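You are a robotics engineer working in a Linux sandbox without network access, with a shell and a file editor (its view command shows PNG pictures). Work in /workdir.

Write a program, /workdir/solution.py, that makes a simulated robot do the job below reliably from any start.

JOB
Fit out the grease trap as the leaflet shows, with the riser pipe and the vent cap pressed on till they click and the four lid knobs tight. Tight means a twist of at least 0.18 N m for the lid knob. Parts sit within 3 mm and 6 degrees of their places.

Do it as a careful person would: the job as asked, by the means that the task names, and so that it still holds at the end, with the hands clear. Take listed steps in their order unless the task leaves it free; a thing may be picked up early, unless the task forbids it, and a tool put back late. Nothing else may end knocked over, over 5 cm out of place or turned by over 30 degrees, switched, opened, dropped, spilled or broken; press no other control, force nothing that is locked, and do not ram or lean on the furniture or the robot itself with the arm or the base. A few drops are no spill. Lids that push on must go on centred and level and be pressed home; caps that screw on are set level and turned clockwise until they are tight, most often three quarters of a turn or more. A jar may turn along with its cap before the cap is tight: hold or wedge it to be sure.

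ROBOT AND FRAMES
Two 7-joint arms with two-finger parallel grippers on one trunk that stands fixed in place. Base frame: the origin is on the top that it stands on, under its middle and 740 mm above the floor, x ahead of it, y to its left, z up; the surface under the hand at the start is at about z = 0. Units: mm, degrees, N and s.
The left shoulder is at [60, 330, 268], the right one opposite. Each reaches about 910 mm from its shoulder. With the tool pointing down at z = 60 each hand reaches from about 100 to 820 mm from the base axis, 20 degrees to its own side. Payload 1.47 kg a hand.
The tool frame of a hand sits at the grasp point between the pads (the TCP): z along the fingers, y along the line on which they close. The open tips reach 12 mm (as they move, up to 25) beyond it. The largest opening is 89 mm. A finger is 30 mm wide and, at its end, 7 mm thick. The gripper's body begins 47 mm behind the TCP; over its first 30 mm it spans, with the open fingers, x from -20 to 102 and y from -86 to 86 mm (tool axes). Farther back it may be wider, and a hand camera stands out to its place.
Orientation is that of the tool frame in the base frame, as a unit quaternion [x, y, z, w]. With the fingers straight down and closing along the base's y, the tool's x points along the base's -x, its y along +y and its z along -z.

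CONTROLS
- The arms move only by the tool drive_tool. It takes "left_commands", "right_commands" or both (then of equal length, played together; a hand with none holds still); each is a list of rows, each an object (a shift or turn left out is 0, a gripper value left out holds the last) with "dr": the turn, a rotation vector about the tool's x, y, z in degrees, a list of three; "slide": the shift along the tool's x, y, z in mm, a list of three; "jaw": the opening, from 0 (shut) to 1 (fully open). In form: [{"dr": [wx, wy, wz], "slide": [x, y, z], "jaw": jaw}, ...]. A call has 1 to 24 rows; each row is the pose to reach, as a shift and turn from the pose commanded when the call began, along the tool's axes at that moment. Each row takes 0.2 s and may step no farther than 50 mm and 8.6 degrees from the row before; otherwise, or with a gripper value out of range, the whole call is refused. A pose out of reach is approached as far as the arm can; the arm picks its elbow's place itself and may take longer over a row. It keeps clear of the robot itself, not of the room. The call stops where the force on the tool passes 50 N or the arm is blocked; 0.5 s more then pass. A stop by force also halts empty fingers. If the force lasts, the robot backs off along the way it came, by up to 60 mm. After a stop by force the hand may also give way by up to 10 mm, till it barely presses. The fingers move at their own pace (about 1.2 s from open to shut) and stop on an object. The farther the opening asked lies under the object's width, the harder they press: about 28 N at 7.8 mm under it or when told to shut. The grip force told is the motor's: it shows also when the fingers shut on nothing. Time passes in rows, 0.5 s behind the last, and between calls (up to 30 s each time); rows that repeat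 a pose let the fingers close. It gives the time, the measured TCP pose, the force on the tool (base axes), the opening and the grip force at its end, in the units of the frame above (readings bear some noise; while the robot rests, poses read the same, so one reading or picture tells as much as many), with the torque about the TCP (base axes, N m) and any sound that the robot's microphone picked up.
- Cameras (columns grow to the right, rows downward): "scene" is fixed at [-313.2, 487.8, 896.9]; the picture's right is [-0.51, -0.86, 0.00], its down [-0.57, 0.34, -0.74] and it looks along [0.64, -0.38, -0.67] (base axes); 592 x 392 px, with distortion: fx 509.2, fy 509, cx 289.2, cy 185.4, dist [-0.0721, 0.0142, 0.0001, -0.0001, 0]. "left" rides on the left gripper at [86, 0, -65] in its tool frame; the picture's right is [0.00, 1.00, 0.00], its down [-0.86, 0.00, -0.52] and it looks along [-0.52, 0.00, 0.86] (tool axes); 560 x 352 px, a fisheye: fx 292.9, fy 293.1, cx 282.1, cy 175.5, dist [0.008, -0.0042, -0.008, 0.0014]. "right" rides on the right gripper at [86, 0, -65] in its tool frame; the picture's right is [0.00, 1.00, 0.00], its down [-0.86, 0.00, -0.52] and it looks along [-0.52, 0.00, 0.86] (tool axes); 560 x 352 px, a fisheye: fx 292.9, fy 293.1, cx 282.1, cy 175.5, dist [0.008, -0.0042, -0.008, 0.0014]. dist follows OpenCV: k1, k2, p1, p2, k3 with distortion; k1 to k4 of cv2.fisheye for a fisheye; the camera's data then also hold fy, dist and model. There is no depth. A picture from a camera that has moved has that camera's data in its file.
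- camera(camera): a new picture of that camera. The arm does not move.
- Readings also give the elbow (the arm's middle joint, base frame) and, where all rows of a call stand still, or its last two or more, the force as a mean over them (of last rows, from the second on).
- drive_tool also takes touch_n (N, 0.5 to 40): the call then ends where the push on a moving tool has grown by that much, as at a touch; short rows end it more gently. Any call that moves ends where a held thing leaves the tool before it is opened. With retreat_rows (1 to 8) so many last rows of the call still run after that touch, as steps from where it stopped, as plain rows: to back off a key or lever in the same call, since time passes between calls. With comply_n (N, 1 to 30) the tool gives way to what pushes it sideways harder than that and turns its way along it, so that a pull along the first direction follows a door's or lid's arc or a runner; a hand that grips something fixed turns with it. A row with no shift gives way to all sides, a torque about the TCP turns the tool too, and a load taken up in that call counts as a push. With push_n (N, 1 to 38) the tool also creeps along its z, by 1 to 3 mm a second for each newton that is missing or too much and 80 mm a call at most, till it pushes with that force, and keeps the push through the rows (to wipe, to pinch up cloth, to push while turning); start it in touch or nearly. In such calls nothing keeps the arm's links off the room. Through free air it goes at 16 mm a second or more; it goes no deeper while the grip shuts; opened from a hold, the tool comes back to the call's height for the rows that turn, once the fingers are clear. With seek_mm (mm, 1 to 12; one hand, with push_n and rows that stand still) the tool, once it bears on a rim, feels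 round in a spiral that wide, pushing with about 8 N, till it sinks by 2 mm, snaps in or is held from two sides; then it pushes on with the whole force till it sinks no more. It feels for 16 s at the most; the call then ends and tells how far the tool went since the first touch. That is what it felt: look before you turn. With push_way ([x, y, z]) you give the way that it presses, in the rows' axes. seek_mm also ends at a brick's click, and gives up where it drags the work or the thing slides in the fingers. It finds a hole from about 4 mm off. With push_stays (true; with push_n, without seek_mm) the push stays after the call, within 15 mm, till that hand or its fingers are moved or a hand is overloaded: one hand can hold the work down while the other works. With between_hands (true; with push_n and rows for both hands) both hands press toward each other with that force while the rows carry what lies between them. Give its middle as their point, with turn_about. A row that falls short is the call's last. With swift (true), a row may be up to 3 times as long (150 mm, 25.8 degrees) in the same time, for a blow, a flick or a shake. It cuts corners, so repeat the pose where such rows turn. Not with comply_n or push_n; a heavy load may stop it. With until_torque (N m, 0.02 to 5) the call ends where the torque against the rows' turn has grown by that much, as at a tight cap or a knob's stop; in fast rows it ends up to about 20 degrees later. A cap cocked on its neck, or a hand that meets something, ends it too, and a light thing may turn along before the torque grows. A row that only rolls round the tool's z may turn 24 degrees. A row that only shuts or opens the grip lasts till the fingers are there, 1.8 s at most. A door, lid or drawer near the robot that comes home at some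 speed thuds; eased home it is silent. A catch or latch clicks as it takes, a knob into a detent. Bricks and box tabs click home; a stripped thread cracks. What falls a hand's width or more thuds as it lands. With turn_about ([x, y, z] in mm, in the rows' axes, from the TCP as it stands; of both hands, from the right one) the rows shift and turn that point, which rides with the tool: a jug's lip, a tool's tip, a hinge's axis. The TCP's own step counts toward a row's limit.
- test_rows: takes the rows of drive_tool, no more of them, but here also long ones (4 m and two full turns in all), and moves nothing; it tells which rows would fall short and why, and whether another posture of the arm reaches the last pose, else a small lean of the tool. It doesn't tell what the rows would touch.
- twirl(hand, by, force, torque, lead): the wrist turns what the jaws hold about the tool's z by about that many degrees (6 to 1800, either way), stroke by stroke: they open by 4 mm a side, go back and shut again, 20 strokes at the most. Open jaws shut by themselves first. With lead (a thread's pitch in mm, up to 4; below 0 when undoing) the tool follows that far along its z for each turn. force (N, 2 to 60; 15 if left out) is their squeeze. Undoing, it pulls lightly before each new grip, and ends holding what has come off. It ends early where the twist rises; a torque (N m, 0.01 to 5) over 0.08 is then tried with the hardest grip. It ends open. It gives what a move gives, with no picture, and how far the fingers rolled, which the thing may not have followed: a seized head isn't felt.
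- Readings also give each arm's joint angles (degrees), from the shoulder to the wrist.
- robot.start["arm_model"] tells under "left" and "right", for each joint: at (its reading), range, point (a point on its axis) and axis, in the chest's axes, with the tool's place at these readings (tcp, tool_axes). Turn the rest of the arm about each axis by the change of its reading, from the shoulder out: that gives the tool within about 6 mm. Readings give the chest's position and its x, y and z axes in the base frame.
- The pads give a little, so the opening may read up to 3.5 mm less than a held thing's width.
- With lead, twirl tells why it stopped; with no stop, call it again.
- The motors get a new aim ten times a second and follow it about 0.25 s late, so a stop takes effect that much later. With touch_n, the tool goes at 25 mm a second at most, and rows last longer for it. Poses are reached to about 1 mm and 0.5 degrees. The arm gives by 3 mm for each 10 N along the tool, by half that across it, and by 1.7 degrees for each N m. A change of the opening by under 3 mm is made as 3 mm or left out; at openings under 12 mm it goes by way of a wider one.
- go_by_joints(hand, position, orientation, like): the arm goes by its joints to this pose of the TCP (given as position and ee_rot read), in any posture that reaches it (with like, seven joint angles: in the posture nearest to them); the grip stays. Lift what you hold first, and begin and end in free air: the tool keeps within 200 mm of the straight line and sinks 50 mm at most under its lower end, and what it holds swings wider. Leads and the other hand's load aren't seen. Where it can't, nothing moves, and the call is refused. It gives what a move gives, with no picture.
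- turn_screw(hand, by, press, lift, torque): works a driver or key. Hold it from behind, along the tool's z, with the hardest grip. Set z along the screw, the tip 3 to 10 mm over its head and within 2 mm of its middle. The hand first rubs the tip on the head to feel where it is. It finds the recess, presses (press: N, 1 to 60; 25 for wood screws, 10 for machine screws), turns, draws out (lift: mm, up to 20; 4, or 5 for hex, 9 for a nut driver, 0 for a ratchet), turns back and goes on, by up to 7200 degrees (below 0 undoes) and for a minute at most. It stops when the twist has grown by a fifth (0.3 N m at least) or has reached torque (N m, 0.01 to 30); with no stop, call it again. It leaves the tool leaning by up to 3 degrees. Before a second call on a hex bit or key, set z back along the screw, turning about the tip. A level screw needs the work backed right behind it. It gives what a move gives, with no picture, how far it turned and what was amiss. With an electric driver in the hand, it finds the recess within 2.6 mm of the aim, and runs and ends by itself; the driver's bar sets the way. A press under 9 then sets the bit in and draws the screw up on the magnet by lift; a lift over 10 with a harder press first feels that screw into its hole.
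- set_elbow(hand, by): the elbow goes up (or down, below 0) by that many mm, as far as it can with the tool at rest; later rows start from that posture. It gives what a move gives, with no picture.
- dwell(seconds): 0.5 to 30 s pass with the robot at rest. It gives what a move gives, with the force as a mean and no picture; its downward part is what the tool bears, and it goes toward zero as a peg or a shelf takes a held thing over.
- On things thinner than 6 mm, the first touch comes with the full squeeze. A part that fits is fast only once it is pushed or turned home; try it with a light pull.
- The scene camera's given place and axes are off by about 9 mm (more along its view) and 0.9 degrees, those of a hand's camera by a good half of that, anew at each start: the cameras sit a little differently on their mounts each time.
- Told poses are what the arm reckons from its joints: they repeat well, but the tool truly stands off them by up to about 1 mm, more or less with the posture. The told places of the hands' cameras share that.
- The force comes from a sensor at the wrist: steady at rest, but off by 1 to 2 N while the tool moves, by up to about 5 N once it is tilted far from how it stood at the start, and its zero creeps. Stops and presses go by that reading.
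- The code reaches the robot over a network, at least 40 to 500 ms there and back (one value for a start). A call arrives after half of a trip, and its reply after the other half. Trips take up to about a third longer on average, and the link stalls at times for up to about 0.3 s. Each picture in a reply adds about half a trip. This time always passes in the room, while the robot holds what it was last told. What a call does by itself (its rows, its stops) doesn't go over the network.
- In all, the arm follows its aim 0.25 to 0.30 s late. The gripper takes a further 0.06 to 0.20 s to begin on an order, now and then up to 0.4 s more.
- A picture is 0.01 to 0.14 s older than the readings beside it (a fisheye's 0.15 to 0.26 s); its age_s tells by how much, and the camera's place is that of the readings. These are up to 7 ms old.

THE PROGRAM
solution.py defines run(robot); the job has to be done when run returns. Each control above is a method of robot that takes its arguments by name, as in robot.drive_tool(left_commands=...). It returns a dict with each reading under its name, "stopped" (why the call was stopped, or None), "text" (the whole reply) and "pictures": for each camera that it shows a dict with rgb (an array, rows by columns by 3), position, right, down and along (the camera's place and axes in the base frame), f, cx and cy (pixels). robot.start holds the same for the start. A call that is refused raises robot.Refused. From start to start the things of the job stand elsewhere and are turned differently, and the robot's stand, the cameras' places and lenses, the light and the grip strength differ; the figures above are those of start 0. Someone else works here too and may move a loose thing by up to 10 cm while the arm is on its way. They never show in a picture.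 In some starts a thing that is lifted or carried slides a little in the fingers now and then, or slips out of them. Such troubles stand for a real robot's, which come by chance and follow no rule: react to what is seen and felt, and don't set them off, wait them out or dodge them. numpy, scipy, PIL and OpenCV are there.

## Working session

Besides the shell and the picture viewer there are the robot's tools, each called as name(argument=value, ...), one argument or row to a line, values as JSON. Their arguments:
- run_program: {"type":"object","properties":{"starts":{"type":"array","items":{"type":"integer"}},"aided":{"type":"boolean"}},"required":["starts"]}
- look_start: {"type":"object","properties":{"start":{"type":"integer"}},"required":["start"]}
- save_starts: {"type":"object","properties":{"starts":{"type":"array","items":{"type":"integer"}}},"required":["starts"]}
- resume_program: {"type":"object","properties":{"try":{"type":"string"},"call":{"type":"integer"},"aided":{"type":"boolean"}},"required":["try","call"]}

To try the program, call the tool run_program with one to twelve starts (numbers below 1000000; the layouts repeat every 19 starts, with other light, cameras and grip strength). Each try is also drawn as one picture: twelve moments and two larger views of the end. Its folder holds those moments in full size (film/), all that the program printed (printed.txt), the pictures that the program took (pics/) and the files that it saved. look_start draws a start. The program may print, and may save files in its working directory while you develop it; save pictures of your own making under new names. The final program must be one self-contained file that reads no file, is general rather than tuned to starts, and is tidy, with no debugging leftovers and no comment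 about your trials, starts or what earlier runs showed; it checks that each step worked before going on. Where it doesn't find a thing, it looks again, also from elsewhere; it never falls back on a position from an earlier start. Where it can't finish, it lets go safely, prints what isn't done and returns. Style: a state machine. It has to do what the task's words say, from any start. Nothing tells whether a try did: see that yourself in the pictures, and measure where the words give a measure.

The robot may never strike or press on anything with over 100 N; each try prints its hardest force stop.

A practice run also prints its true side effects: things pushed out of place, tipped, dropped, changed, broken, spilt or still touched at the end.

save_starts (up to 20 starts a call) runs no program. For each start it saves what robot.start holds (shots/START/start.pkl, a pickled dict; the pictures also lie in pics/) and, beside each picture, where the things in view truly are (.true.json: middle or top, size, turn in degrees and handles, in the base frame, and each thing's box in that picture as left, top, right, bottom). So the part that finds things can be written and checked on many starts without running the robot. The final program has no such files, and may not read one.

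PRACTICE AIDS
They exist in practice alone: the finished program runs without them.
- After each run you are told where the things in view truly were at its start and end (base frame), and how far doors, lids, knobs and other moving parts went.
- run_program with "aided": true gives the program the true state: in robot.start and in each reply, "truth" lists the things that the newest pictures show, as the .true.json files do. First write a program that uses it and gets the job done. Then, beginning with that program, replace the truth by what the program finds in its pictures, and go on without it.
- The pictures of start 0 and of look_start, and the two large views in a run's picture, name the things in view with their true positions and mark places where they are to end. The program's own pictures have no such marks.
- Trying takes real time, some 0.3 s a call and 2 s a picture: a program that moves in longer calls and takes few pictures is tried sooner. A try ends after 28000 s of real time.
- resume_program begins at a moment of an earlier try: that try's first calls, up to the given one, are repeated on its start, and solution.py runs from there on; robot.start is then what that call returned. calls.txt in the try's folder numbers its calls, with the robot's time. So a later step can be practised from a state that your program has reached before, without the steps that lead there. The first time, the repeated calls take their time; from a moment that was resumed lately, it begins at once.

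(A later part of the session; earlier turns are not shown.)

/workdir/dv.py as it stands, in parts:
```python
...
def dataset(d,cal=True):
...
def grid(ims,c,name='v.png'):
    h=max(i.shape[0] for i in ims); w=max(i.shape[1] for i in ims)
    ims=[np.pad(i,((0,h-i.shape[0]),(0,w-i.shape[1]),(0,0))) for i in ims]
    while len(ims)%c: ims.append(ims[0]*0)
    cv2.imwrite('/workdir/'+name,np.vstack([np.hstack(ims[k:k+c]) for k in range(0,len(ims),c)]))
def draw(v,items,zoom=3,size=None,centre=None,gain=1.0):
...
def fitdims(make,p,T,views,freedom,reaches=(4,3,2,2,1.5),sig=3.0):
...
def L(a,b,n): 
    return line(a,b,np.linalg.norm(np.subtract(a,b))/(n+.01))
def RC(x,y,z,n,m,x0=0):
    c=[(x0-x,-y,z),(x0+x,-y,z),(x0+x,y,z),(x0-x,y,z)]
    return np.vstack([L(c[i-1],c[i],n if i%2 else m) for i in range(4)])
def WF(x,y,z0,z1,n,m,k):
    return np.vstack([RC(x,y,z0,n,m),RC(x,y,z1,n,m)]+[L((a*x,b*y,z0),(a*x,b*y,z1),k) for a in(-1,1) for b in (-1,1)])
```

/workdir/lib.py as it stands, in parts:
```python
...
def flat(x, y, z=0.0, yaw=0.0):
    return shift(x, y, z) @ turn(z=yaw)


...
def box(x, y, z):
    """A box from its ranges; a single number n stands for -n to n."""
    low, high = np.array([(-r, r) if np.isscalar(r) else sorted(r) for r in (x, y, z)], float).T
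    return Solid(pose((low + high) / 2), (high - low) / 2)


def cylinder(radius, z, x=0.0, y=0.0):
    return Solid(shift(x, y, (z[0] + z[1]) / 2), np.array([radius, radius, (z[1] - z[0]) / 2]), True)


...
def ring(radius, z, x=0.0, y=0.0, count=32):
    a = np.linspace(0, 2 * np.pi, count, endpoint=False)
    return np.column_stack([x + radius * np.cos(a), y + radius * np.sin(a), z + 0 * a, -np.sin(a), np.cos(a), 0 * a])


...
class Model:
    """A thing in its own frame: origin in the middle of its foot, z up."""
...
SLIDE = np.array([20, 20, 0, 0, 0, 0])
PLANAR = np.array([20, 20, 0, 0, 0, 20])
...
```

```bash
cd /workdir && cat src/d_view.py src/e_fit.py
```

```text
# ---------------------------------------------------------------------------
# Hand cameras and their pictures
# ---------------------------------------------------------------------------

WOOD = np.array([1.20, 1.0, 0.77])          # the table's colour under white light


class Camera:
    """A fisheye on a gripper; its mount and colour balance are refined by calibrate()."""

    def __init__(self, picture):
        self.focal = np.array([picture["f"], picture["fy"]])
        self.centre = np.array([picture["cx"], picture["cy"]])
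        self.series = np.r_[np.asarray(picture["dist"])[::-1], 1.0]
        self.size = np.array(picture["rgb"].shape[1::-1])
        self.mount = NOMINAL_MOUNT
        self.gains = np.ones(3)

    def pixels(self, points):
        radius = np.hypot(points[..., 0], points[..., 1]) + 1e-9
        angle = np.arctan2(radius, points[..., 2])
        bent = angle * np.polyval(self.series, np.minimum(angle, 1.3) ** 2)
        return self.centre + self.focal * points[..., :2] * (bent / radius)[..., None]

    def rays(self, pixels):
        xy = (pixels - self.centre) / self.focal
        angle = bent = np.linalg.norm(xy, axis=-1, keepdims=True) + 1e-9
        for _ in range(4):
            angle = bent / np.polyval(self.series, angle ** 2)
        return np.concatenate([xy * np.sin(angle) / bent, np.cos(angle)], axis=-1)

    def covers(self, pixels, border=3):
        inside = np.all((pixels > border) & (pixels < self.size - 1 - border), axis=-1)
        return inside & (np.linalg.norm((pixels - self.centre) / self.focal, axis=-1) < 1.02)


def sample(image, pixels):
    shape = pixels.shape[:-1]
    grid = pixels.reshape(-1, shape[-1], 2).astype(np.float32)
    values = cv2.remap(image, grid, None, cv2.INTER_LINEAR, borderMode=cv2.BORDER_REPLICATE)
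    return values.reshape(shape + image.shape[2:])


class View:
    """One picture, with the tool pose and opening it was taken at."""

    def __init__(self, camera, rgb, tool, opening):
        self.camera, self.rgb, self.tool, self.opening = camera, rgb, tool, opening
        self.gripper = moved(fingers(opening) + PALM[:1], tool)

    @property
    def eye(self):
        return self.tool @ self.camera.mount

    def project(self, points):
        return self.camera.pixels(apply(inv(self.eye), points))

    def on_plane(self, pixels, z):
        eye = self.eye
        way = self.camera.rays(np.asarray(pixels, float)) @ eye[:3, :3].T
        return eye[:3, 3] + way * (z - eye[2, 3]) / way[..., 2:]

    def sees(self, points, solids=(), grow=1.5):
        """Which points are in the picture and hidden neither by the gripper nor by the solids."""
        seen = self.camera.covers(self.project(points))
        for solid in [*self.gripper, *solids]:
            seen[seen] = ~solid.hides(points[seen], self.eye[:3, 3], grow)
        return seen

    def clear_pixels(self, solids=(), depth_plane=None, grow=2.5):
        """A mask of the pixels that show neither the gripper nor the solids."""
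        grid = np.stack(np.meshgrid(*(np.arange(1, n, 3) for n in self.camera.size)), axis=-1).astype(float)
        eye = self.eye
        far = eye[:3, 3] + 1500 * self.camera.rays(grid) @ eye[:3, :3].T
        clear = self.camera.covers(grid)
        for solid in [*self.gripper, *solids]:
            clear[clear] = ~solid.hides(far[clear], eye[:3, 3], grow)
        return cv2.resize(clear.astype(np.float32), tuple(self.camera.size))

    @property
    def tones(self):
        """The picture in logarithms of balanced colour."""
        smooth = cv2.GaussianBlur(self.rgb.astype(np.float32), (0, 0), 0.7)
        return np.log(smooth * self.camera.gains.astype(np.float32) + 12)


def plane_grid(z, step, x=(-80, 720), y=(-960, 960)):
    X, Y = np.meshgrid(np.arange(*x, step), np.arange(*y, step), indexing="ij")
    return np.stack([X, Y, np.full(X.shape, z)], axis=-1).astype(float)


def search_edges(view, tones, edges, reach):
    """Looks across each predicted edge for the nearest strong one.

    Gives the pixels found, the normals, and a strength from 0 to 1."""
    pixels = view.project(edges[:, :3])
    along = unit(view.project(edges[:, :3] + 0.5 * edges[:, 3:]) - pixels)
    normal = along[:, ::-1] * (-1, 1)
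    offsets = np.arange(-reach - 1.5, reach + 1.51, 0.5)
    across = pixels[:, None] + offsets[:, None] * normal[:, None]
    profile = sum(sample(tones, across + side * along[:, None]) for side in (-1.2, 0, 1.2)) / 3
    change = profile[:, 4:] - profile[:, :-4]
    grey = change.mean(axis=-1)
    slope = np.sqrt(grey ** 2 + 1.5 * ((change - grey[..., None]) ** 2).sum(axis=-1))
    peak = (slope[:, 1:-1] >= slope[:, :-2]) & (slope[:, 1:-1] > slope[:, 2:])
    strength = slope[:, 1:-1] ** 2 / (slope[:, 1:-1] ** 2 + 0.12 ** 2)
    best = np.argmax(peak * strength * np.exp(-(offsets[3:-3] / reach) ** 2), axis=1)
    rows = np.arange(len(edges))
    a, b, c = (slope[rows, best + k] for k in range(3))
    offset = offsets[3:-3][best] + 0.25 * np.clip((a - c) / np.minimum(a - 2 * b + c, -1e-6), -1, 1)
    return pixels + offset[:, None] * normal, normal, (peak * strength)[rows, best]


# ---------------------------------------------------------------------------
# Calibration of a hand camera against the table's grain and its own fingers
# ---------------------------------------------------------------------------

def balance_colours(camera, views):
    """Wood is the most common warm colour around the robot; it serves as the colour reference."""
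    grid = plane_grid(0, 12, (0, 640), (-450, 450)).reshape(-1, 3)
    colours = np.vstack([sample(v.rgb, v.project(grid[v.sees(grid)])[None])[0] for v in views]).astype(float)
    colours = colours[(colours.max(axis=1) < 250) & (colours.min(axis=1) > 50)]
    warmth = colours[:, 0] / colours[:, 2]
    low, high = np.percentile(warmth, (60, 88))
    wood = colours[(warmth >= low) & (warmth <= high)]
    camera.gains = WOOD / np.median(wood / wood[:, 1:2], axis=0)


def is_wood(tones):
    red, blue = tones[..., 0] - tones[..., 1], tones[..., 1] - tones[..., 2]
    return (red > 0.03) & (red < 0.33) & (blue > 0.06) & (blue < 0.55)


def match_grain(views, reach, step=1.5, half=10):
    """Spots on the table that two views both show, as rows (view, view, pixel, pixel)."""
    grid = plane_grid(0, step)
    maps = []
    for view in views:
        pixels = view.project(grid)
        tones = sample(view.tones, pixels)
        steep = unit(view.eye[:3, 3] - grid)[..., 2] > 0.55
        usable = (sample(view.clear_pixels(), pixels) > 0.99) & steep & is_wood(cv2.blur(tones, (5, 5)))
        usable = cv2.erode(usable.astype(np.uint8), np.ones((2 * half + 1,) * 2))
        edge = half + reach + 1
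        usable[:edge] = usable[-edge:] = usable[:, :edge] = usable[:, -edge:] = 0
        grain = tones[..., 1] + tones[..., 2]
        maps.append((cv2.GaussianBlur(grain, (0, 0), 0.8) - cv2.GaussianBlur(grain, (0, 0), 4), usable))
    matches = []
    for i, j in itertools.combinations(range(len(views)), 2):
        spots = cv2.goodFeaturesToTrack(maps[i][0], 50, 0.02, 14, mask=maps[i][1] & maps[j][1], blockSize=7)
        for col, row in [] if spots is None else spots[:, 0].astype(int):
            patch, field_ = (maps[k][0][row - n:row + n + 1, col - n:col + n + 1] for k, n in ((i, half), (j, half + reach)))
            score = cv2.matchTemplate(field_, patch, cv2.TM_CCOEFF_NORMED)
            r, c = np.unravel_index(score.argmax(), score.shape)
            if score[r, c] < 0.75 or min(r, c) == 0 or max(r, c) == 2 * reach:
                continue
            n = score[r - 1:r + 2, c - 1:c + 2].astype(float)
            mixed = (n[2, 2] + n[0, 0] - n[0, 2] - n[2, 0]) / 4
            curve = np.array([[n[2, 1] + n[0, 1] - 2 * n[1, 1], mixed], [mixed, n[1, 2] + n[1, 0] - 2 * n[1, 1]]])
            if np.linalg.eigvalsh(curve)[1] < -0.02:
                move = np.array([r, c]) - reach - np.linalg.solve(curve, [n[2, 1] - n[0, 1], n[1, 2] - n[1, 0]]) / 2
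                spot = grid[row, col]
                matches.append([i, j, *views[i].project(spot), *views[j].project(spot + [*move * step, 0])])
    return np.array(matches).reshape(-1, 6)


def finger_outline(opening):
    """The straight outlines of the open fingers as the camera sees them."""
    edges = []
    for s in (-1, 1):
        pad = s * opening / 2 + 0.6
        edges += [line((16, pad + 3 * s, 9.05), (16, pad + 6 * s, 9.05), 0.4),
                  line((10, pad, 10.3), (-10, pad, 10.3), 1.5),
                  line((-14.25, pad, 6), (-14.25, pad, -10), 1.5),
                  line((16, pad + 6.4 * s, 8), (16, pad + 6.4 * s, 0), 1.0)]
    return np.vstack(edges)


def calibrate(camera, views):
    """Refines the camera's mount; gives the median mismatch on the table in mm."""
    balance_colours(camera, views)
    tools = np.array([view.tool for view in views])
    blend = View(camera, np.percentile([view.rgb for view in views], 75, axis=0), np.eye(4), views[0].opening)
    edges = finger_outline(np.mean([view.opening for view in views]))
    six = np.zeros(6)
    for reach, finger_reach in ((13, 0), (4, 7), (0, 3)):
        if reach:
            matches = match_grain(views, reach)
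            pairs = [(matches[:, k].astype(int), camera.rays(matches[:, 2 + 2 * k:4 + 2 * k])) for k in (0, 1)]
        found, normal, strength = search_edges(blend, blend.tones, edges, max(finger_reach, 1))

        def misfit(six):
            mount = NOMINAL_MOUNT @ twist(six)
            spots = []
            for index, rays in pairs:
                eyes = (tools @ mount)[index]
                way = (eyes[:, :3, :3] @ rays[..., None])[..., 0]
                spots.append(eyes[:, :2, 3] - way[:, :2] * eyes[:, 2:3, 3] / way[:, 2:])
            off = np.sum((camera.pixels(apply(inv(mount), edges[:, :3])) - found) * normal, axis=1)
            return np.r_[(spots[0] - spots[1]).ravel(), off * strength * bool(finger_reach), six / [60, 60, 60, 6, 6, 6]]

        weights = np.r_[np.full(2 * len(matches), min(1, 100 / max(len(matches), 1))), np.ones(len(edges) + 6)]
        fit = least_squares(misfit, six, f_scale=0.7,
                            loss=lambda z: weights * np.array([np.log1p(z), 1 / (1 + z), -1 / (1 + z) ** 2]))
        six = fit.x
        camera.mount = NOMINAL_MOUNT @ twist(six)
    return np.median(np.abs(fit.fun[:2 * len(matches)])) if len(matches) > 40 else np.inf


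# ---------------------------------------------------------------------------
# Fitting a model's edges to pictures
# ---------------------------------------------------------------------------

@dataclass
class Model:
    """A thing in its own frame: origin in the middle of its foot, z up."""
    name: str
    solids: list
    edges: np.ndarray
    barrels: list = field(default_factory=list)     # cylinders whose flanks count as edges

    def outline(self, T, view, others=()):
        """The edges that view shows of the model at T, in the model's frame."""
        eye = apply(inv(T), view.eye[:3, 3])
        edges = np.vstack([self.edges] + [flanks(barrel, eye) for barrel in self.barrels])
        seen = view.sees(apply(T, edges[:, :3]), others)
        for solid in self.solids:
            seen[seen] = ~solid.hides(edges[seen, :3], eye, -0.45)
        return edges[seen]


def placed(T, edges):
    return np.hstack([apply(T, edges[:, :3]), edges[:, 3:] @ T[:3, :3].T])


# How far a fit may move a pose: shifts in mm, then turns in degrees.
SLIDE = np.array([20, 20, 0, 0, 0, 0])
PLANAR = np.array([20, 20, 0, 0, 0, 20])
LEVEL = np.array([20, 20, 10, 0, 0, 20])
FREE = np.array([20, 20, 10, 5, 5, 20])


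def fit_pose(model, T, views, freedom, reaches=(6, 4, 2.5, 2), others=(), axes=np.eye(3)):
    """Moves the model from T onto the edges in the views.

    Gives the pose and its support, the share of its visible edges that the pictures bear out."""
    free = np.asarray(freedom) > 0
    stiffness = np.diag(1 / np.asarray(freedom, float)[free] ** 2)
    tones = [view.tones for view in views]
    total, support = np.zeros(6), 0.0
    for reach in reaches:
        centre = apply(T, model.edges[:, :3].mean(axis=0))
        rows, misses, strengths = [], [], []
        for view, tone in zip(views, tones):
            edges = placed(T, model.outline(T, view, others))
            if len(edges) < 8:
                continue
            found, normal, strength = search_edges(view, tone, edges, reach)
            pixels = view.project(edges[:, :3])
            slope = np.stack([np.sum((view.project(edges[:, :3] + step) - pixels) * normal, axis=1)
                              for step in np.eye(3)], axis=1)
            rows.append(np.hstack([slope @ axes, np.radians(np.cross(edges[:, :3] - centre, slope)) @ axes]))
            misses.append(np.sum((found - pixels) * normal, axis=1))
            strengths.append(strength)
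        if not rows:
            return T, 0.0
        J, miss, strength = np.vstack(rows)[:, free], np.concatenate(misses), np.concatenate(strengths)
        step = np.zeros(free.sum())
        for scale in np.geomspace(reach, reach / 3, 5):
            weight = strength / (1 + ((miss - J @ step) / scale) ** 2) ** 2
            step = np.linalg.solve((J.T * weight) @ J + stiffness, (J.T * weight) @ miss - stiffness @ total[free])
        support = float(np.mean(strength * np.exp(-((miss - J @ step) / 1.2) ** 2)))
        six = np.zeros(6)
        six[free] = step
        total += six
        frame = pose(centre, axes)
        T = frame @ twist(six) @ inv(frame) @ T
    return T, support
```

```bash
cd /workdir && cat dv.py devlog.py rl.py build.sh mklib.sh dim1.py mont.py
```

```text
import os; os.system('sh /workdir/mklib.sh')
from lib import *
from rl import readlog
import pickle,time,sys
np.set_printoptions(suppress=True,precision=2,linewidth=170)
def tool_of(r,h): return pose(r[h+'_position'],Rotation.from_quat(r[h+'_ee_rot']).as_matrix())
def dataset(d,cal=True):
    L=readlog(d); cams={h:Camera(L[0][2]['pictures'][h]) for h in HANDS}; V=[]; note={}; truth=None
    for n,k,r in L:
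        if 'left_position' in r: last=r
        if n=='note':
            note=k
            if k['tag']=='truth': truth=k['things']
        if n=='camera' and k['camera'] in HANDS:
            h=k['camera']; v=View(cams[h],r['pictures'][h]['rgb'],tool_of(last,h),last[h+'_opening']); v.hand=h; v.note=note; v.tag=note.get('tag'); v.truth=r.get('truth'); V.append(v)
    if cal:
        f=d+'/cal.pkl'
        if not os.path.exists(f):
            for h in HANDS: calibrate(cams[h],[v for v in V if v.hand==h and v.tag=='survey'])
            pickle.dump({h:(c.mount,c.gains) for h,c in cams.items()},open(f,'wb'))
        for h,(m,g) in pickle.load(open(f,'rb')).items(): cams[h].mount,cams[h].gains=m,g
    return V,cams,truth,L
def six(T): return np.r_[T[:3,3],rotvec(T)]
DS=[f'runs/007_start{s}' for s in [0,1,3,4,5,6,7,10,13,17]]
def rect(v,T,ra,rb,res,grid=20,gain=1):
    # plane z=0 of T
    A,B=np.meshgrid(np.arange(ra[0],ra[1],res*np.sign(ra[1]-ra[0])),np.arange(rb[0],rb[1],res*np.sign(rb[1]-rb[0])))
    uv=v.project(apply(T,np.stack([A,B,0*A],-1))).astype(np.float32)
    im=cv2.remap(v.rgb,uv,None,cv2.INTER_CUBIC)[...,::-1].copy()
    im=(255*(im/255.)**(1/gain)).astype(np.uint8); ov=im.copy()
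    for x in range(-1000,1000,grid):
        i=np.argmin(abs(A[0]-x))
        if abs(A[0,i]-x)<res: cv2.line(ov,(i,0),(i,9999),(255,255,0),1); cv2.putText(im,str(x),(i+1,10),0,0.33,(0,0,255),1)
        i=np.argmin(abs(B[:,0]-x))
        if abs(B[i,0]-x)<res: cv2.line(ov,(0,i),(9999,i),(255,255,0),1); cv2.putText(im,str(x),(0,i-1),0,0.33,(0,0,255),1)
    return cv2.addWeighted(im,0.8,ov,0.2,0)
def grid(ims,c,name='v.png'):
    h=max(i.shape[0] for i in ims); w=max(i.shape[1] for i in ims)
    ims=[np.pad(i,((0,h-i.shape[0]),(0,w-i.shape[1]),(0,0))) for i in ims]
    while len(ims)%c: ims.append(ims[0]*0)
    cv2.imwrite('/workdir/'+name,np.vstack([np.hstack(ims[k:k+c]) for k in range(0,len(ims),c)]))
def draw(v,items,zoom=3,size=None,centre=None,gain=1.0):
    P=[v.project(apply(T,m.outline(T,v)[:,:3])) for m,T in items]
    A=np.vstack(P) if P else np.zeros((0,2))
    if centre is None: centre=(A.min(0)+A.max(0))/2 if len(A) else np.array([280,176])
    if size is None: size=(np.ptp(A,axis=0)+16) if len(A) else (100,100)
    size=np.array(size,float)*np.ones(2); o=np.array(centre)-size/2
    im=cv2.warpAffine(v.rgb[...,::-1],np.array([[zoom,0,-o[0]*zoom],[0,zoom,-o[1]*zoom]]),tuple((size*zoom).astype(int)),flags=cv2.INTER_CUBIC)
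    im=(255*(im/255.)**(1/gain)).astype(np.uint8)
    for k,p in enumerate(P):
        for x,y in (p-o)*zoom: cv2.circle(im,(int(x*16),int(y*16)),12,[(255,0,255),(0,255,0),(255,255,0)][k%3],-1,cv2.LINE_AA,4)
    return im
def fitdims(make,p,T,views,freedom,reaches=(4,3,2,2,1.5),sig=3.0):
    # make(params)->Model ; joint fit of dims and pose (world-frame twist about T origin)
    names=list(p); x=np.r_[[p[n] for n in names],np.zeros(6)].astype(float); x0=x.copy(); n=len(names)
    P=lambda x: pose(T[:3,3])@twist(x[n:])@pose(rotation=T[:3,:3])
    def alledges(x,v):
        m=make(**dict(zip(names,x))); eye=apply(inv(P(x)),v.eye[:3,3])
        return placed(P(x),np.vstack([m.edges]+[flanks(b,eye,1e9) if 0 else np.vstack([flanks(b,eye,b.half[2]*2/8.01)]) for b in m.barrels])),m
    for reach in reaches:
        data=[]
        for v in views:
            E,m=alledges(x,v); seen=v.sees(E[:,:3])
            for s in moved(m.solids,P(x)): seen&=~s.hides(E[:,:3],v.eye[:3,3],-0.45)
            if seen.sum()>5: data.append((v,seen,*search_edges(v,v.tones,E[seen],reach)))
        def res(x): return np.concatenate([np.sum((v.project(alledges(x,v)[0][seen,:3])-f)*nn,1)*np.sqrt(s) for v,seen,f,nn,s in data]+[(x-x0)[:n]/sig,x[n:]/(np.array(freedom)+1e-4)/3])
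        r=least_squares(res,x,loss='soft_l1',f_scale=0.3,max_nfev=6); x=r.x
    print({a:round(float(b),2) for a,b in zip(names,x)},'pose',P(x)[:3,3],rotvec(P(x)),'res',np.median(abs(r.fun)).round(2))
    return make(**dict(zip(names,x))),P(x)
def L(a,b,n): 
    return line(a,b,np.linalg.norm(np.subtract(a,b))/(n+.01))
def RC(x,y,z,n,m,x0=0):
    c=[(x0-x,-y,z),(x0+x,-y,z),(x0+x,y,z),(x0-x,y,z)]
    return np.vstack([L(c[i-1],c[i],n if i%2 else m) for i in range(4)])
def WF(x,y,z0,z1,n,m,k):
    return np.vstack([RC(x,y,z0,n,m),RC(x,y,z1,n,m)]+[L((a*x,b*y,z0),(a*x,b*y,z1),k) for a in(-1,1) for b in (-1,1)])
import pickle as _pickle
class Logged:
    def __init__(s,robot):
        s._r=robot; s.start=robot.start; s.Refused=robot.Refused; s._log=[('start',{},robot.start)]
    def __getattr__(s,name):
        f=getattr(s._r,name)
        def call(**kw):
            try: r=f(**kw)
            except s._r.Refused as e:
                s._log.append((name,kw,{'refused':str(e)})); raise
            s._log.append((name,kw,r)); return r
        return call
    def note(s,tag,**kw): s._log.append(('note',dict(tag=tag,**kw),{}))
    def save(s):
        out=[]
        for n,k,r in s._log:
            r=dict(r)
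            if r.get('pictures'):
                r['pictures']={c:dict(p,rgb=cv2.imencode('.png',p['rgb'])[1]) for c,p in r['pictures'].items()}
            out.append((n,k,r))
        _pickle.dump(out,open('log.pkl','wb'))
import pickle,cv2,numpy as np
def readlog(d):
    L=pickle.load(open(d+'/log.pkl','rb'))
    for n,k,r in L:
        for c,p in (r.get('pictures') or {}).items(): p['rgb']=cv2.imdecode(p['rgb'],1)
    return L
#!/bin/bash
# build.sh extra... : core sources followed by the given files
cd /workdir; cat src/[a-y]_*.py "$@" > solution.py; python3 -c "import ast;ast.parse(open('solution.py').read())"
cd /workdir; cat src/[a-y]_*.py > lib.py
from dv import *
V,c,_,_=dataset('runs/009_start38')
t=[v for v in V if v.tag=='tank']
def tank(ox,oy,ix,iy,z,sx,sy,sr,sz,ux,uz,ur,fx,fy,fz,s1,s2,sw,gz):
    S=[box(ox,(s*iy,s*oy),(z-3,z)) for s in(-1,1)]+[box((s*ix,s*ox),oy,(z-3,z)) for s in(-1,1)]+[box(ix+2,(s*iy,s*(iy+2)),(0,z)) for s in(-1,1)]+[box((s*ix,s*(ix+2)),iy,(0,z)) for s in(-1,1)]
    B=[cylinder(sr,(z,sz),a*sx,b*sy) for a in(-1,1) for b in(-1,1)]
    E=[RC(ox,oy,z,40,30),RC(ix,iy,z,40,30),ring(ur,uz,ux),RC(fx,fy,fz,20,20)]+[ring(sr,sz,a*sx,b*sy,8) for a in(-1,1) for b in(-1,1)]
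    return Model('t',S+B,np.vstack(E),B)
m,T=fitdims(tank,dict(ox=135,oy=96,ix=122,iy=72,z=117.5,sx=100,sy=85,sr=3,sz=134,ux=91,uz=66,ur=13,fx=122,fy=72,fz=4,s1=0,s2=0,sw=0,gz=0),flat(335,-60,0,-90),t,PLANAR)
ims=[draw(t[i],[(m,T)],1.6,(560,352),(280,176)) for i in (1,5)]
l=[v for v in V if v.tag=='lid']
def lid(ox,oy,z,hx,hy,hr,bx,by,bz,bz0,vx,vr,vz,vo):
    S=[box(ox,oy,(0,z)),box(bx,by,(bz0,bz))]; B=[cylinder(vo,(z,vz),vx)]
    return Model('l',S+B,np.vstack([RC(ox,oy,z,40,30),WF(bx,by,bz0,bz,20,3,3),ring(vr,vz,vx)]+[ring(hr,z,a*hx,b*hy,16) for a in(-1,1) for b in(-1,1)]),B)
m,T=fitdims(lid,dict(ox=135,oy=96,z=3,hx=100,hy=85,hr=4,bx=45,by=5,bz=39,bz0=29,vx=91,vr=8,vz=20,vo=11),flat(319,-395,18,-131.5),l,PLANAR,(7,5,4,3,2,2,1.5))
ims+=[draw(l[i],[(m,T)],1.6,(560,352),(280,176)) for i in (0,4)]
grid(ims,2)
import sys,cv2,numpy as np
# mont.py cols scale files...
c=int(sys.argv[1]); sc=float(sys.argv[2]); fs=sys.argv[3:]
a=[cv2.imread(f) for f in fs]
h,w=a[0].shape[:2]
a=[cv2.resize(i,(int(w*sc),int(h*sc)),interpolation=cv2.INTER_CUBIC if sc>1 else cv2.INTER_AREA) for i in a]
for i,f in zip(a,fs): cv2.putText(i,f.split('/')[-1][:-4],(4,14),0,0.5,(255,0,255),1)
while len(a)%c: a.append(a[0]*0)
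cv2.imwrite('/workdir/v.png',np.vstack([np.hstack(a[k:k+c]) for k in range(0,len(a),c)]))
```

```bash
cd /workdir && cat t_meas.py && python3 - <<'E'
from dv import *
V,c,_,L_=dataset('runs/009_start38')
print([(i,v.tag,v.hand) for i,v in enumerate(V)])
E
cat shots/0/pics/000_scene.true.json | head -80; ls shots/0 shots/0/pics
```

```text
def run(robot):
    robot=Logged(robot)
    try: go(robot)
    finally: robot.save()
def go(robot):
    A={h:Arm(robot.start,h) for h in HANDS}
    def goto(h,T):
        for q in A[h].postures(T)[:3]:
            try: return robot.go_by_joints(hand=h,position=list(T[:3,3]),orientation=list(Rotation.from_matrix(T[:3,:3]).as_quat()),like=list(q))
            except robot.Refused: pass
        print('no',T[:3,3])
    def park(h): goto(h,tool_pose((60,A[h].side*680,400),A[h].side*-90))
    def snap(h,tag,p,yaw,pitch=0):
        if goto(h,tool_pose(p,yaw,pitch)): robot.dwell(seconds=0.5); robot.note(tag); robot.camera(camera=h)
    park('right')
    for h in HANDS:
        s=A[h].side
        for x,y,z,yaw,pitch in [(300,120,380,90,0),(450,0,380,180,0),(470,340,380,180,0),(420,680,380,200,0),(280,560,380,90,-15),(300,480,380,270,-5),(330,100,380,270,-15),(300,200,360,35,-20)]:
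            snap(h,'survey',(x,s*y,z),s*yaw,pitch)
        if h=='left':
            for yaw in (60,150,240,320): snap(h,'baffle',(400,320,175),yaw)
            for yaw in (60,150,240,320): snap(h,'basket',(425,215,190),yaw)
            for yaw in (60,150,240): snap(h,'riser',(310,195,160),yaw)
            snap(h,'riser',(290,190,160),180,30)
            snap(h,'up',(400,400,220),180)
            for yaw in (110,200): snap(h,'knob',(512,430,150),yaw)
            snap(h,'knob',(512,440,70),200); snap(h,'knob',(540,445,70),215,30)
            snap(h,'up',(450,450,260),180)
        else:
            for yaw in (-60,-120,-180,-270): snap(h,'tank',(335,-60,270),yaw)
            for p,yaw in (((335,-140,190),-90),((335,-140,190),-180),((335,-140,190),-270),((335,0,190),-90),((335,0,190),-180),((335,0,190),-270),((290,-170,180),-180),((380,50,180),-40)): snap(h,'tank',p,yaw)
            snap(h,'up',(335,-250,250),-180)
            for yaw in (-40,-130,-220,-310): snap(h,'lid',(319,-395,200),yaw)
            for yaw in (-130,-220): snap(h,'lid',(290,-430,120),yaw)
            snap(h,'up',(335,-350,250),-180)
        park(h)
[(0, 'survey', 'left'), (1, 'survey', 'left'), (2, 'survey', 'left'), (3, 'survey', 'left'), (4, 'survey', 'left'), (5, 'survey', 'left'), (6, 'survey', 'left'), (7, 'survey', 'left'), (8, 'baffle', 'left'), (9, 'baffle', 'left'), (10, 'baffle', 'left'), (11, 'baffle', 'left'), (12, 'basket', 'left'), (13, 'basket', 'left'), (14, 'basket', 'left'), (15, 'basket', 'left'), (16, 'riser', 'left'), (17, 'riser', 'left'), (18, 'riser', 'left'), (19, 'riser', 'left'), (20, 'up', 'left'), (21, 'knob', 'left'), (22, 'knob', 'left'), (23, 'knob', 'left'), (24, 'knob', 'left'), (25, 'up', 'left'), (26, 'survey', 'right'), (27, 'survey', 'right'), (28, 'survey', 'right'),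 (29, 'survey', 'right'), (30, 'survey', 'right'), (31, 'survey', 'right'), (32, 'survey', 'right'), (33, 'survey', 'right'), (34, 'tank', 'right'), (35, 'tank', 'right'), (36, 'tank', 'right'), (37, 'tank', 'right'), (38, 'tank', 'right'), (39, 'tank', 'right'), (40, 'tank', 'right'), (41, 'tank', 'right'), (42, 'tank', 'right'), (43, 'tank', 'right'), (44, 'tank', 'right'), (45, 'tank', 'right'), (46, 'up', 'right'), (47, 'lid', 'right'), (48, 'lid', 'right'), (49, 'lid', 'right'), (50, 'lid', 'right'), (51, 'lid', 'right'), (52, 'lid', 'right'), (53, 'up', 'right')]
{"time_s": 0.0, "things": [{"name": "grease trap tank", "centre": [335.0, -60.0, 67.0], "size": [310.0, 192.0, 134.0], "yaw": -90.0, "tilt": 0, "foot_top_z": [0.0, 134.0], "box": [277, 156, 427, 276]}, {"name": "inlet baffle", "centre": [396.0, 345.0, 59.0], "size": [12.0, 142.0, 102.0], "yaw": -78.0, "tilt": 0, "foot_top_z": [8.0, 110.0], "box": [151, 239, 195, 304]}, {"name": "outlet baffle", "centre": [407.0, 296.0, 57.0], "size": [12.0, 142.0, 98.0], "yaw": -78.0, "tilt": 0, "foot_top_z": [8.0, 106.0], "box": [171, 228, 215, 291]}, {"name": "strainer basket", "centre": [430.0, 209.0, 59.0], "size": [66.0, 126.0, 101.0], "yaw": -78.0, "tilt": 0, "foot_top_z": [8.0, 109.0], "box": [194, 203, 255, 273]}, {"name": "trap lid", "centre": [319.0, -395.0, 38.0], "size": [270.0, 192.0, 39.0], "yaw": -131.0, "tilt": 0, "foot_top_z": [18.0, 57.0], "box": [404, 156, 513, 219]}, {"name": "riser pipe", "centre": [317.0, 165.0, 34.0], "size": [40.0, 38.0, 52.0], "yaw": -78.0, "tilt": 0, "foot_top_z": [8.0, 60.0], "box": [258, 254, 277, 284]}, {"name": "lid knob", "centre": [512.0, 418.0, 10.0], "size": [28.0, 28.0, 20.0], "yaw": 38.0, "tilt": 0, "foot_top_z": [0.0, 20.0], "box": [118, 253, 133, 267]}, {"name": "lid knob",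 "centre": [236.0, 443.0, 10.0], "size": [28.0, 28.0, 20.0], "yaw": -21.0, "tilt": 0, "foot_top_z": [0.0, 20.0]}, {"name": "lid knob", "centre": [199.0, 313.0, 18.0], "size": [28.0, 28.0, 20.0], "yaw": -61.0, "tilt": 0, "foot_top_z": [8.0, 28.0]}, {"name": "lid knob", "centre": [467.0, 81.0, 10.0], "size": [28.0, 28.0, 20.0], "yaw": 60.0, "tilt": 0, "foot_top_z": [0.0, 20.0], "box": [262, 212, 274, 224]}, {"name": "vent cap", "centre": [305.0, 222.0, 18.0], "size": [30.0, 30.0, 19.0], "yaw": 53.0, "tilt": 0, "foot_top_z": [8.0, 27.0], "box": [239, 280, 254, 295]}, {"name": "leaflet", "centre": [603.0, -60.0, 133.0], "size": [420.0, 193.0, 265.0], "yaw": -90.0, "tilt": 0, "foot_top_z": [0.0, 265.0], "box": [200, 56, 372, 221]}, {"name": "trap parts board", "centre": [355.0, 250.0, 17.0], "size": [250.0, 310.0, 33.0], "yaw": -78.0, "tilt": 0, "foot_top_z": [0.0, 33.0], "box": [137, 233, 316, 322]}]}shots/0:
pics
start.pkl

shots/0/pics:
000_left.json
000_left.png
000_left.true.json
000_right.json
000_right.png
000_right.true.json
000_scene.json
000_scene.png
000_scene.true.json
```

View /workdir/start0/pics/000_scene.png

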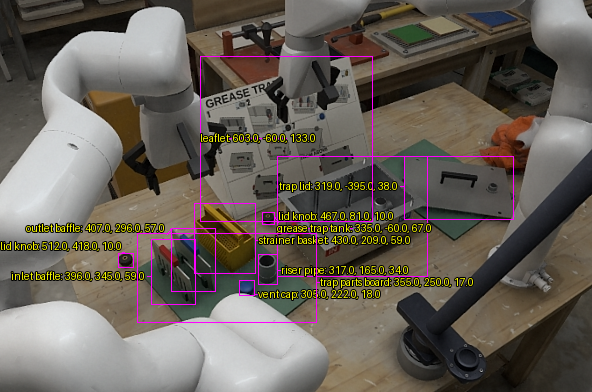

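```bash
cd /workdir && python3 - <<'E'
from dv import *
V,c,_,L_=dataset('runs/009_start38')
grid([cv2.resize(V[i].rgb[::-1,::-1,::-1],None,fx=1.2,fy=1.2,interpolation=cv2.INTER_CUBIC) for i in (8,9,10,11,12,13,14,15,19)],3)
E
```

```text
(no output)
```

View /workdir/v.png

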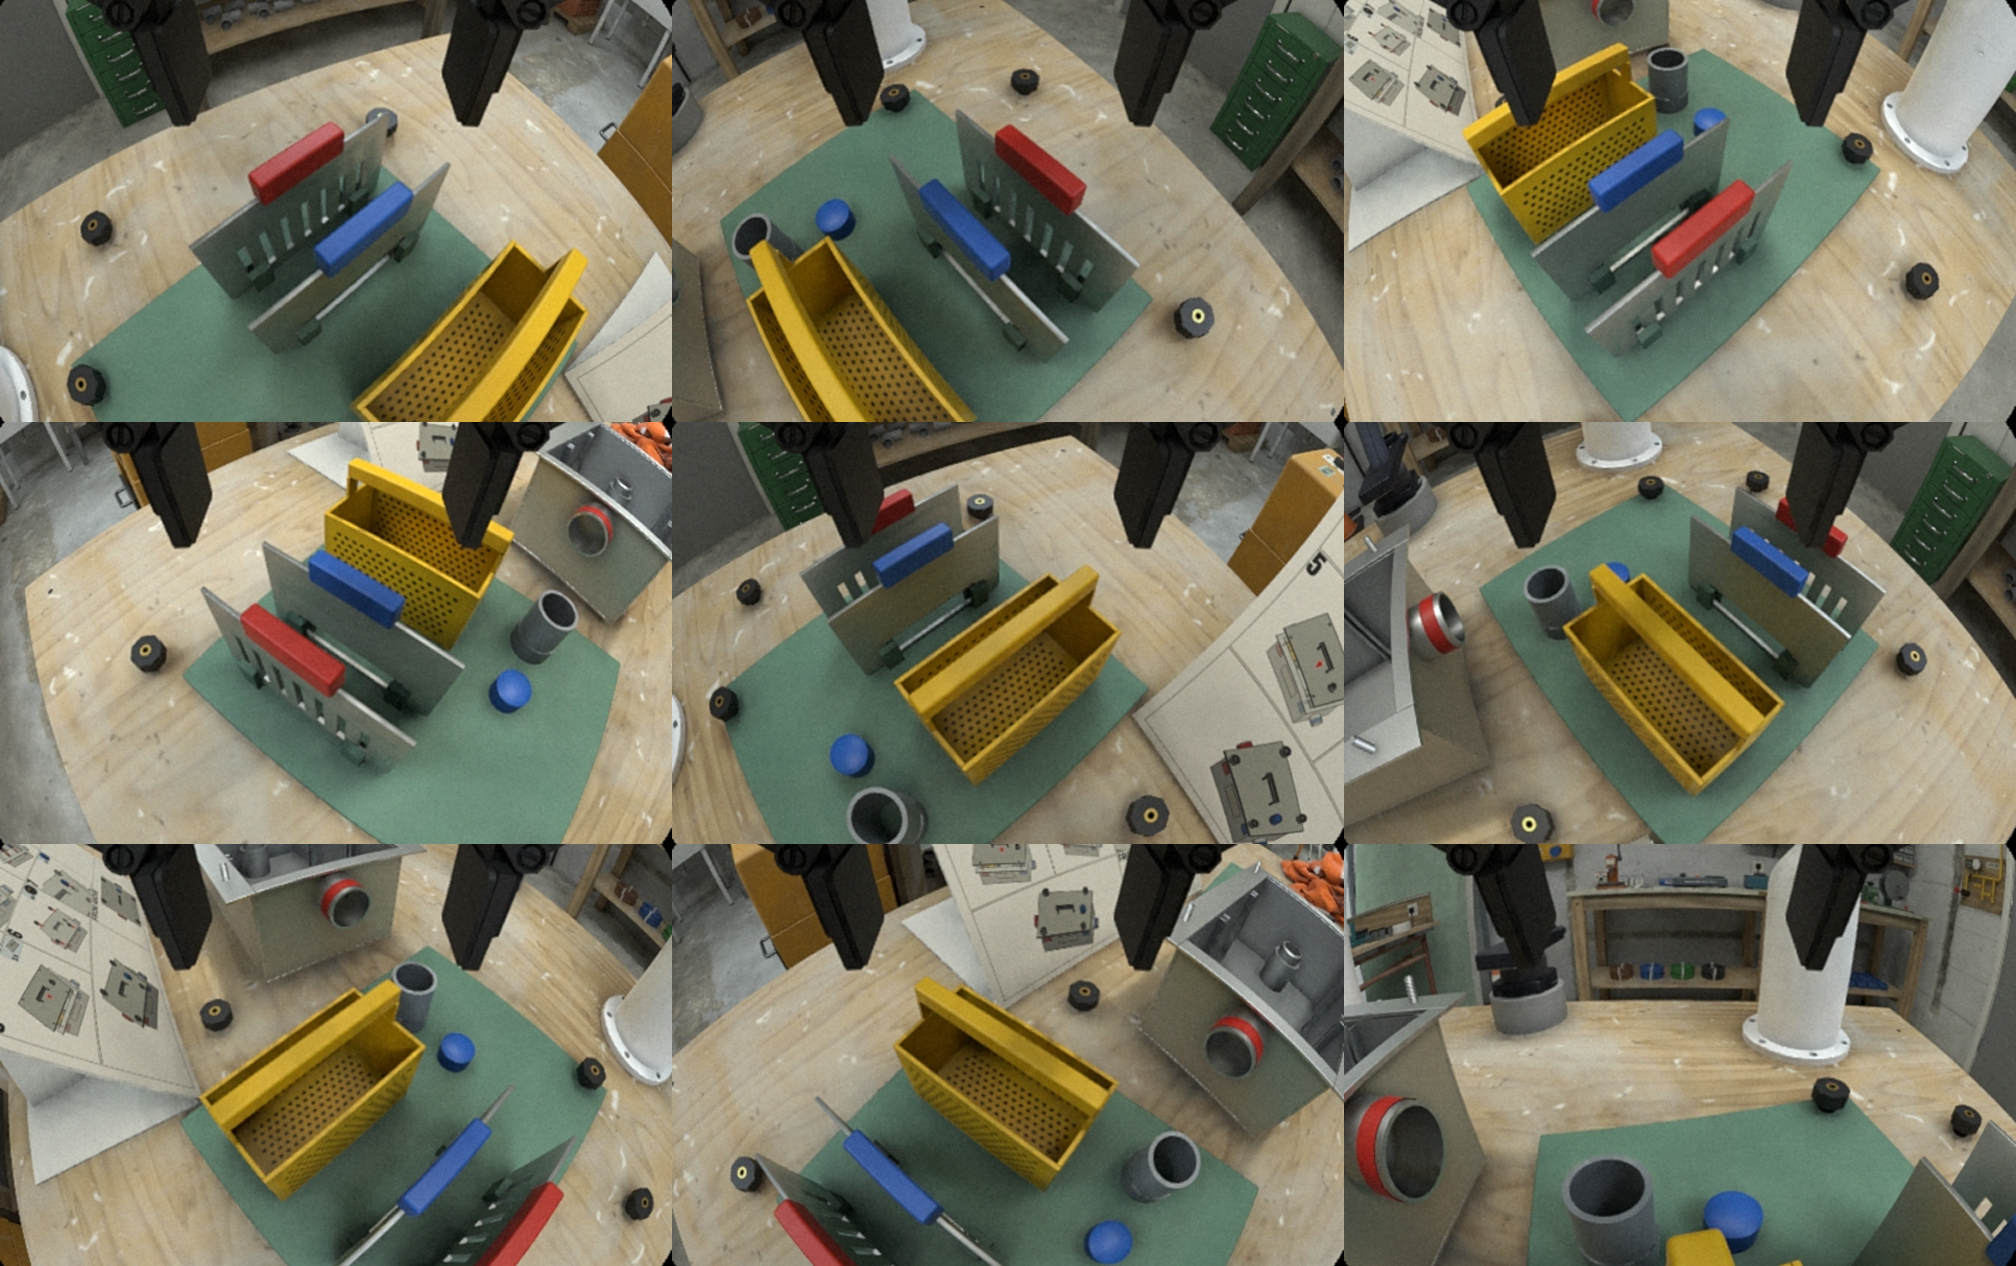

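```bash
cd /workdir && cat > dim2.py <<'E'
from dv import *
V,c,_,_=dataset('runs/009_start38')
b=[v for v in V if v.tag in('baffle','basket')]
def baffle(gx,gy,g0,g1,px,py,pz):
    S=[box(gx,gy,(g0,g1)),box(px,py,(0,pz))]
    E=[WF(gx,gy,g0,g1,3,14,4)]+[L((s*px,-py,pz),(s*px,py,pz),30) for s in(-1,1)]+[L((s*px,t*py,20),(s*px,t*py,pz),15) for s in(-1,1) for t in (-1,1)]
    return Model('b',S,np.vstack(E))
m1,T1=fitdims(baffle,dict(gx=6,gy=30,g0=84,g1=102,px=1.5,py=71,pz=86),flat(396,345,8,-78),b[:4],PLANAR,(5,4,3,2,2,1.5))
m2,T2=fitdims(baffle,dict(gx=6,gy=30,g0=80,g1=98,px=1.5,py=71,pz=82),flat(407,296,8,-78),b[:6],PLANAR,(5,4,3,2,2,1.5))
def basket(x,y,z,w,hx,hy,h0,h1,fx,fy):
    S=[box(x,(s*(y-w),s*y),(0,z)) for s in(-1,1)]+[box((s*(x-w),s*x),y,(0,z)) for s in(-1,1)]+[box(hx,hy,(h0,h1))]
    E=[RC(x,y,z,14,28),RC(x-w,y-w,z,14,28),RC(fx,fy,0,14,28),WF(hx,hy,h0,h1,3,24,2)]+[L((s*fx,t*fy,0),(s*x,t*y,z),15) for s in(-1,1) for t in (-1,1)]
    return Model('b',S,np.vstack(E))
m3,T3=fitdims(basket,dict(x=33,y=63,z=72,w=2,hx=6,hy=63,h0=93,h1=101,fx=33,fy=63),flat(430,209,8,-78),b[4:],PLANAR,(7,5,4,3,2,2,1.5))
r=[v for v in V if v.tag in('riser','basket')]
def riser(ro,ri,h,rf):
    B=[cylinder(ro,(18,h)),cylinder(rf,(0,12))]
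    return Model('r',[B[0],B[1]],np.vstack([ring(ro,h),ring(ri,h),ring(rf,0)]),B)
m4,T4=fitdims(riser,dict(ro=19,ri=15.5,h=52,rf=19),flat(317,165,8,0),r,SLIDE)
def cap(ro,h):
    B=[cylinder(ro,(0,h))]
    return Model('r',B,np.vstack([ring(ro,h),ring(ro,0)]),B)
m5,T5=fitdims(cap,dict(ro=15,h=17),flat(305,222,8,0),r,SLIDE)
ims=[draw(b[i],[(m1,T1),(m2,T2)],2.5,(260,220)) for i in (0,1,3)]+[draw(b[i],[(m3,T3)],2.5,(260,220)) for i in (4,5,7)]+[draw(r[i],[(m4,T4),(m5,T5)],4,(162,137)) for i in (4,5,7)]
grid(ims,3)
E
python3 dim2.py
```

```text
{'gx': 5.64, 'gy': 27.06, 'g0': 85.86, 'g1': 101.58, 'px': 1.43, 'py': 70.62, 'pz': 85.97} pose [396.45 344.86   8.  ] [ -0.     0.   -78.01] res 0.35
{'gx': 5.69, 'gy': 27.21, 'g0': 81.88, 'g1': 98.0, 'px': 1.58, 'py': 70.6, 'pz': 82.04} pose [406.63 296.09   8.  ] [  0.     0.   -78.05] res 0.33
{'x': 32.96, 'y': 63.02, 'z': 70.23, 'w': 3.27, 'hx': 5.7, 'hy': 62.35, 'h0': 89.38, 'h1': 100.78, 'fx': 28.73, 'fy': 62.68} pose [430.4  209.28   8.  ] [ -0.     0.   -78.11] res 0.32
{'ro': 18.63, 'ri': 14.87, 'h': 52.61, 'rf': 19.66} pose [317.15 164.69   8.  ] [ 0.  0. -0.] res 0.31
{'ro': 14.77, 'h': 15.98} pose [305.16 221.28   8.  ] [-0.  0. -0.] res 0.38
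```

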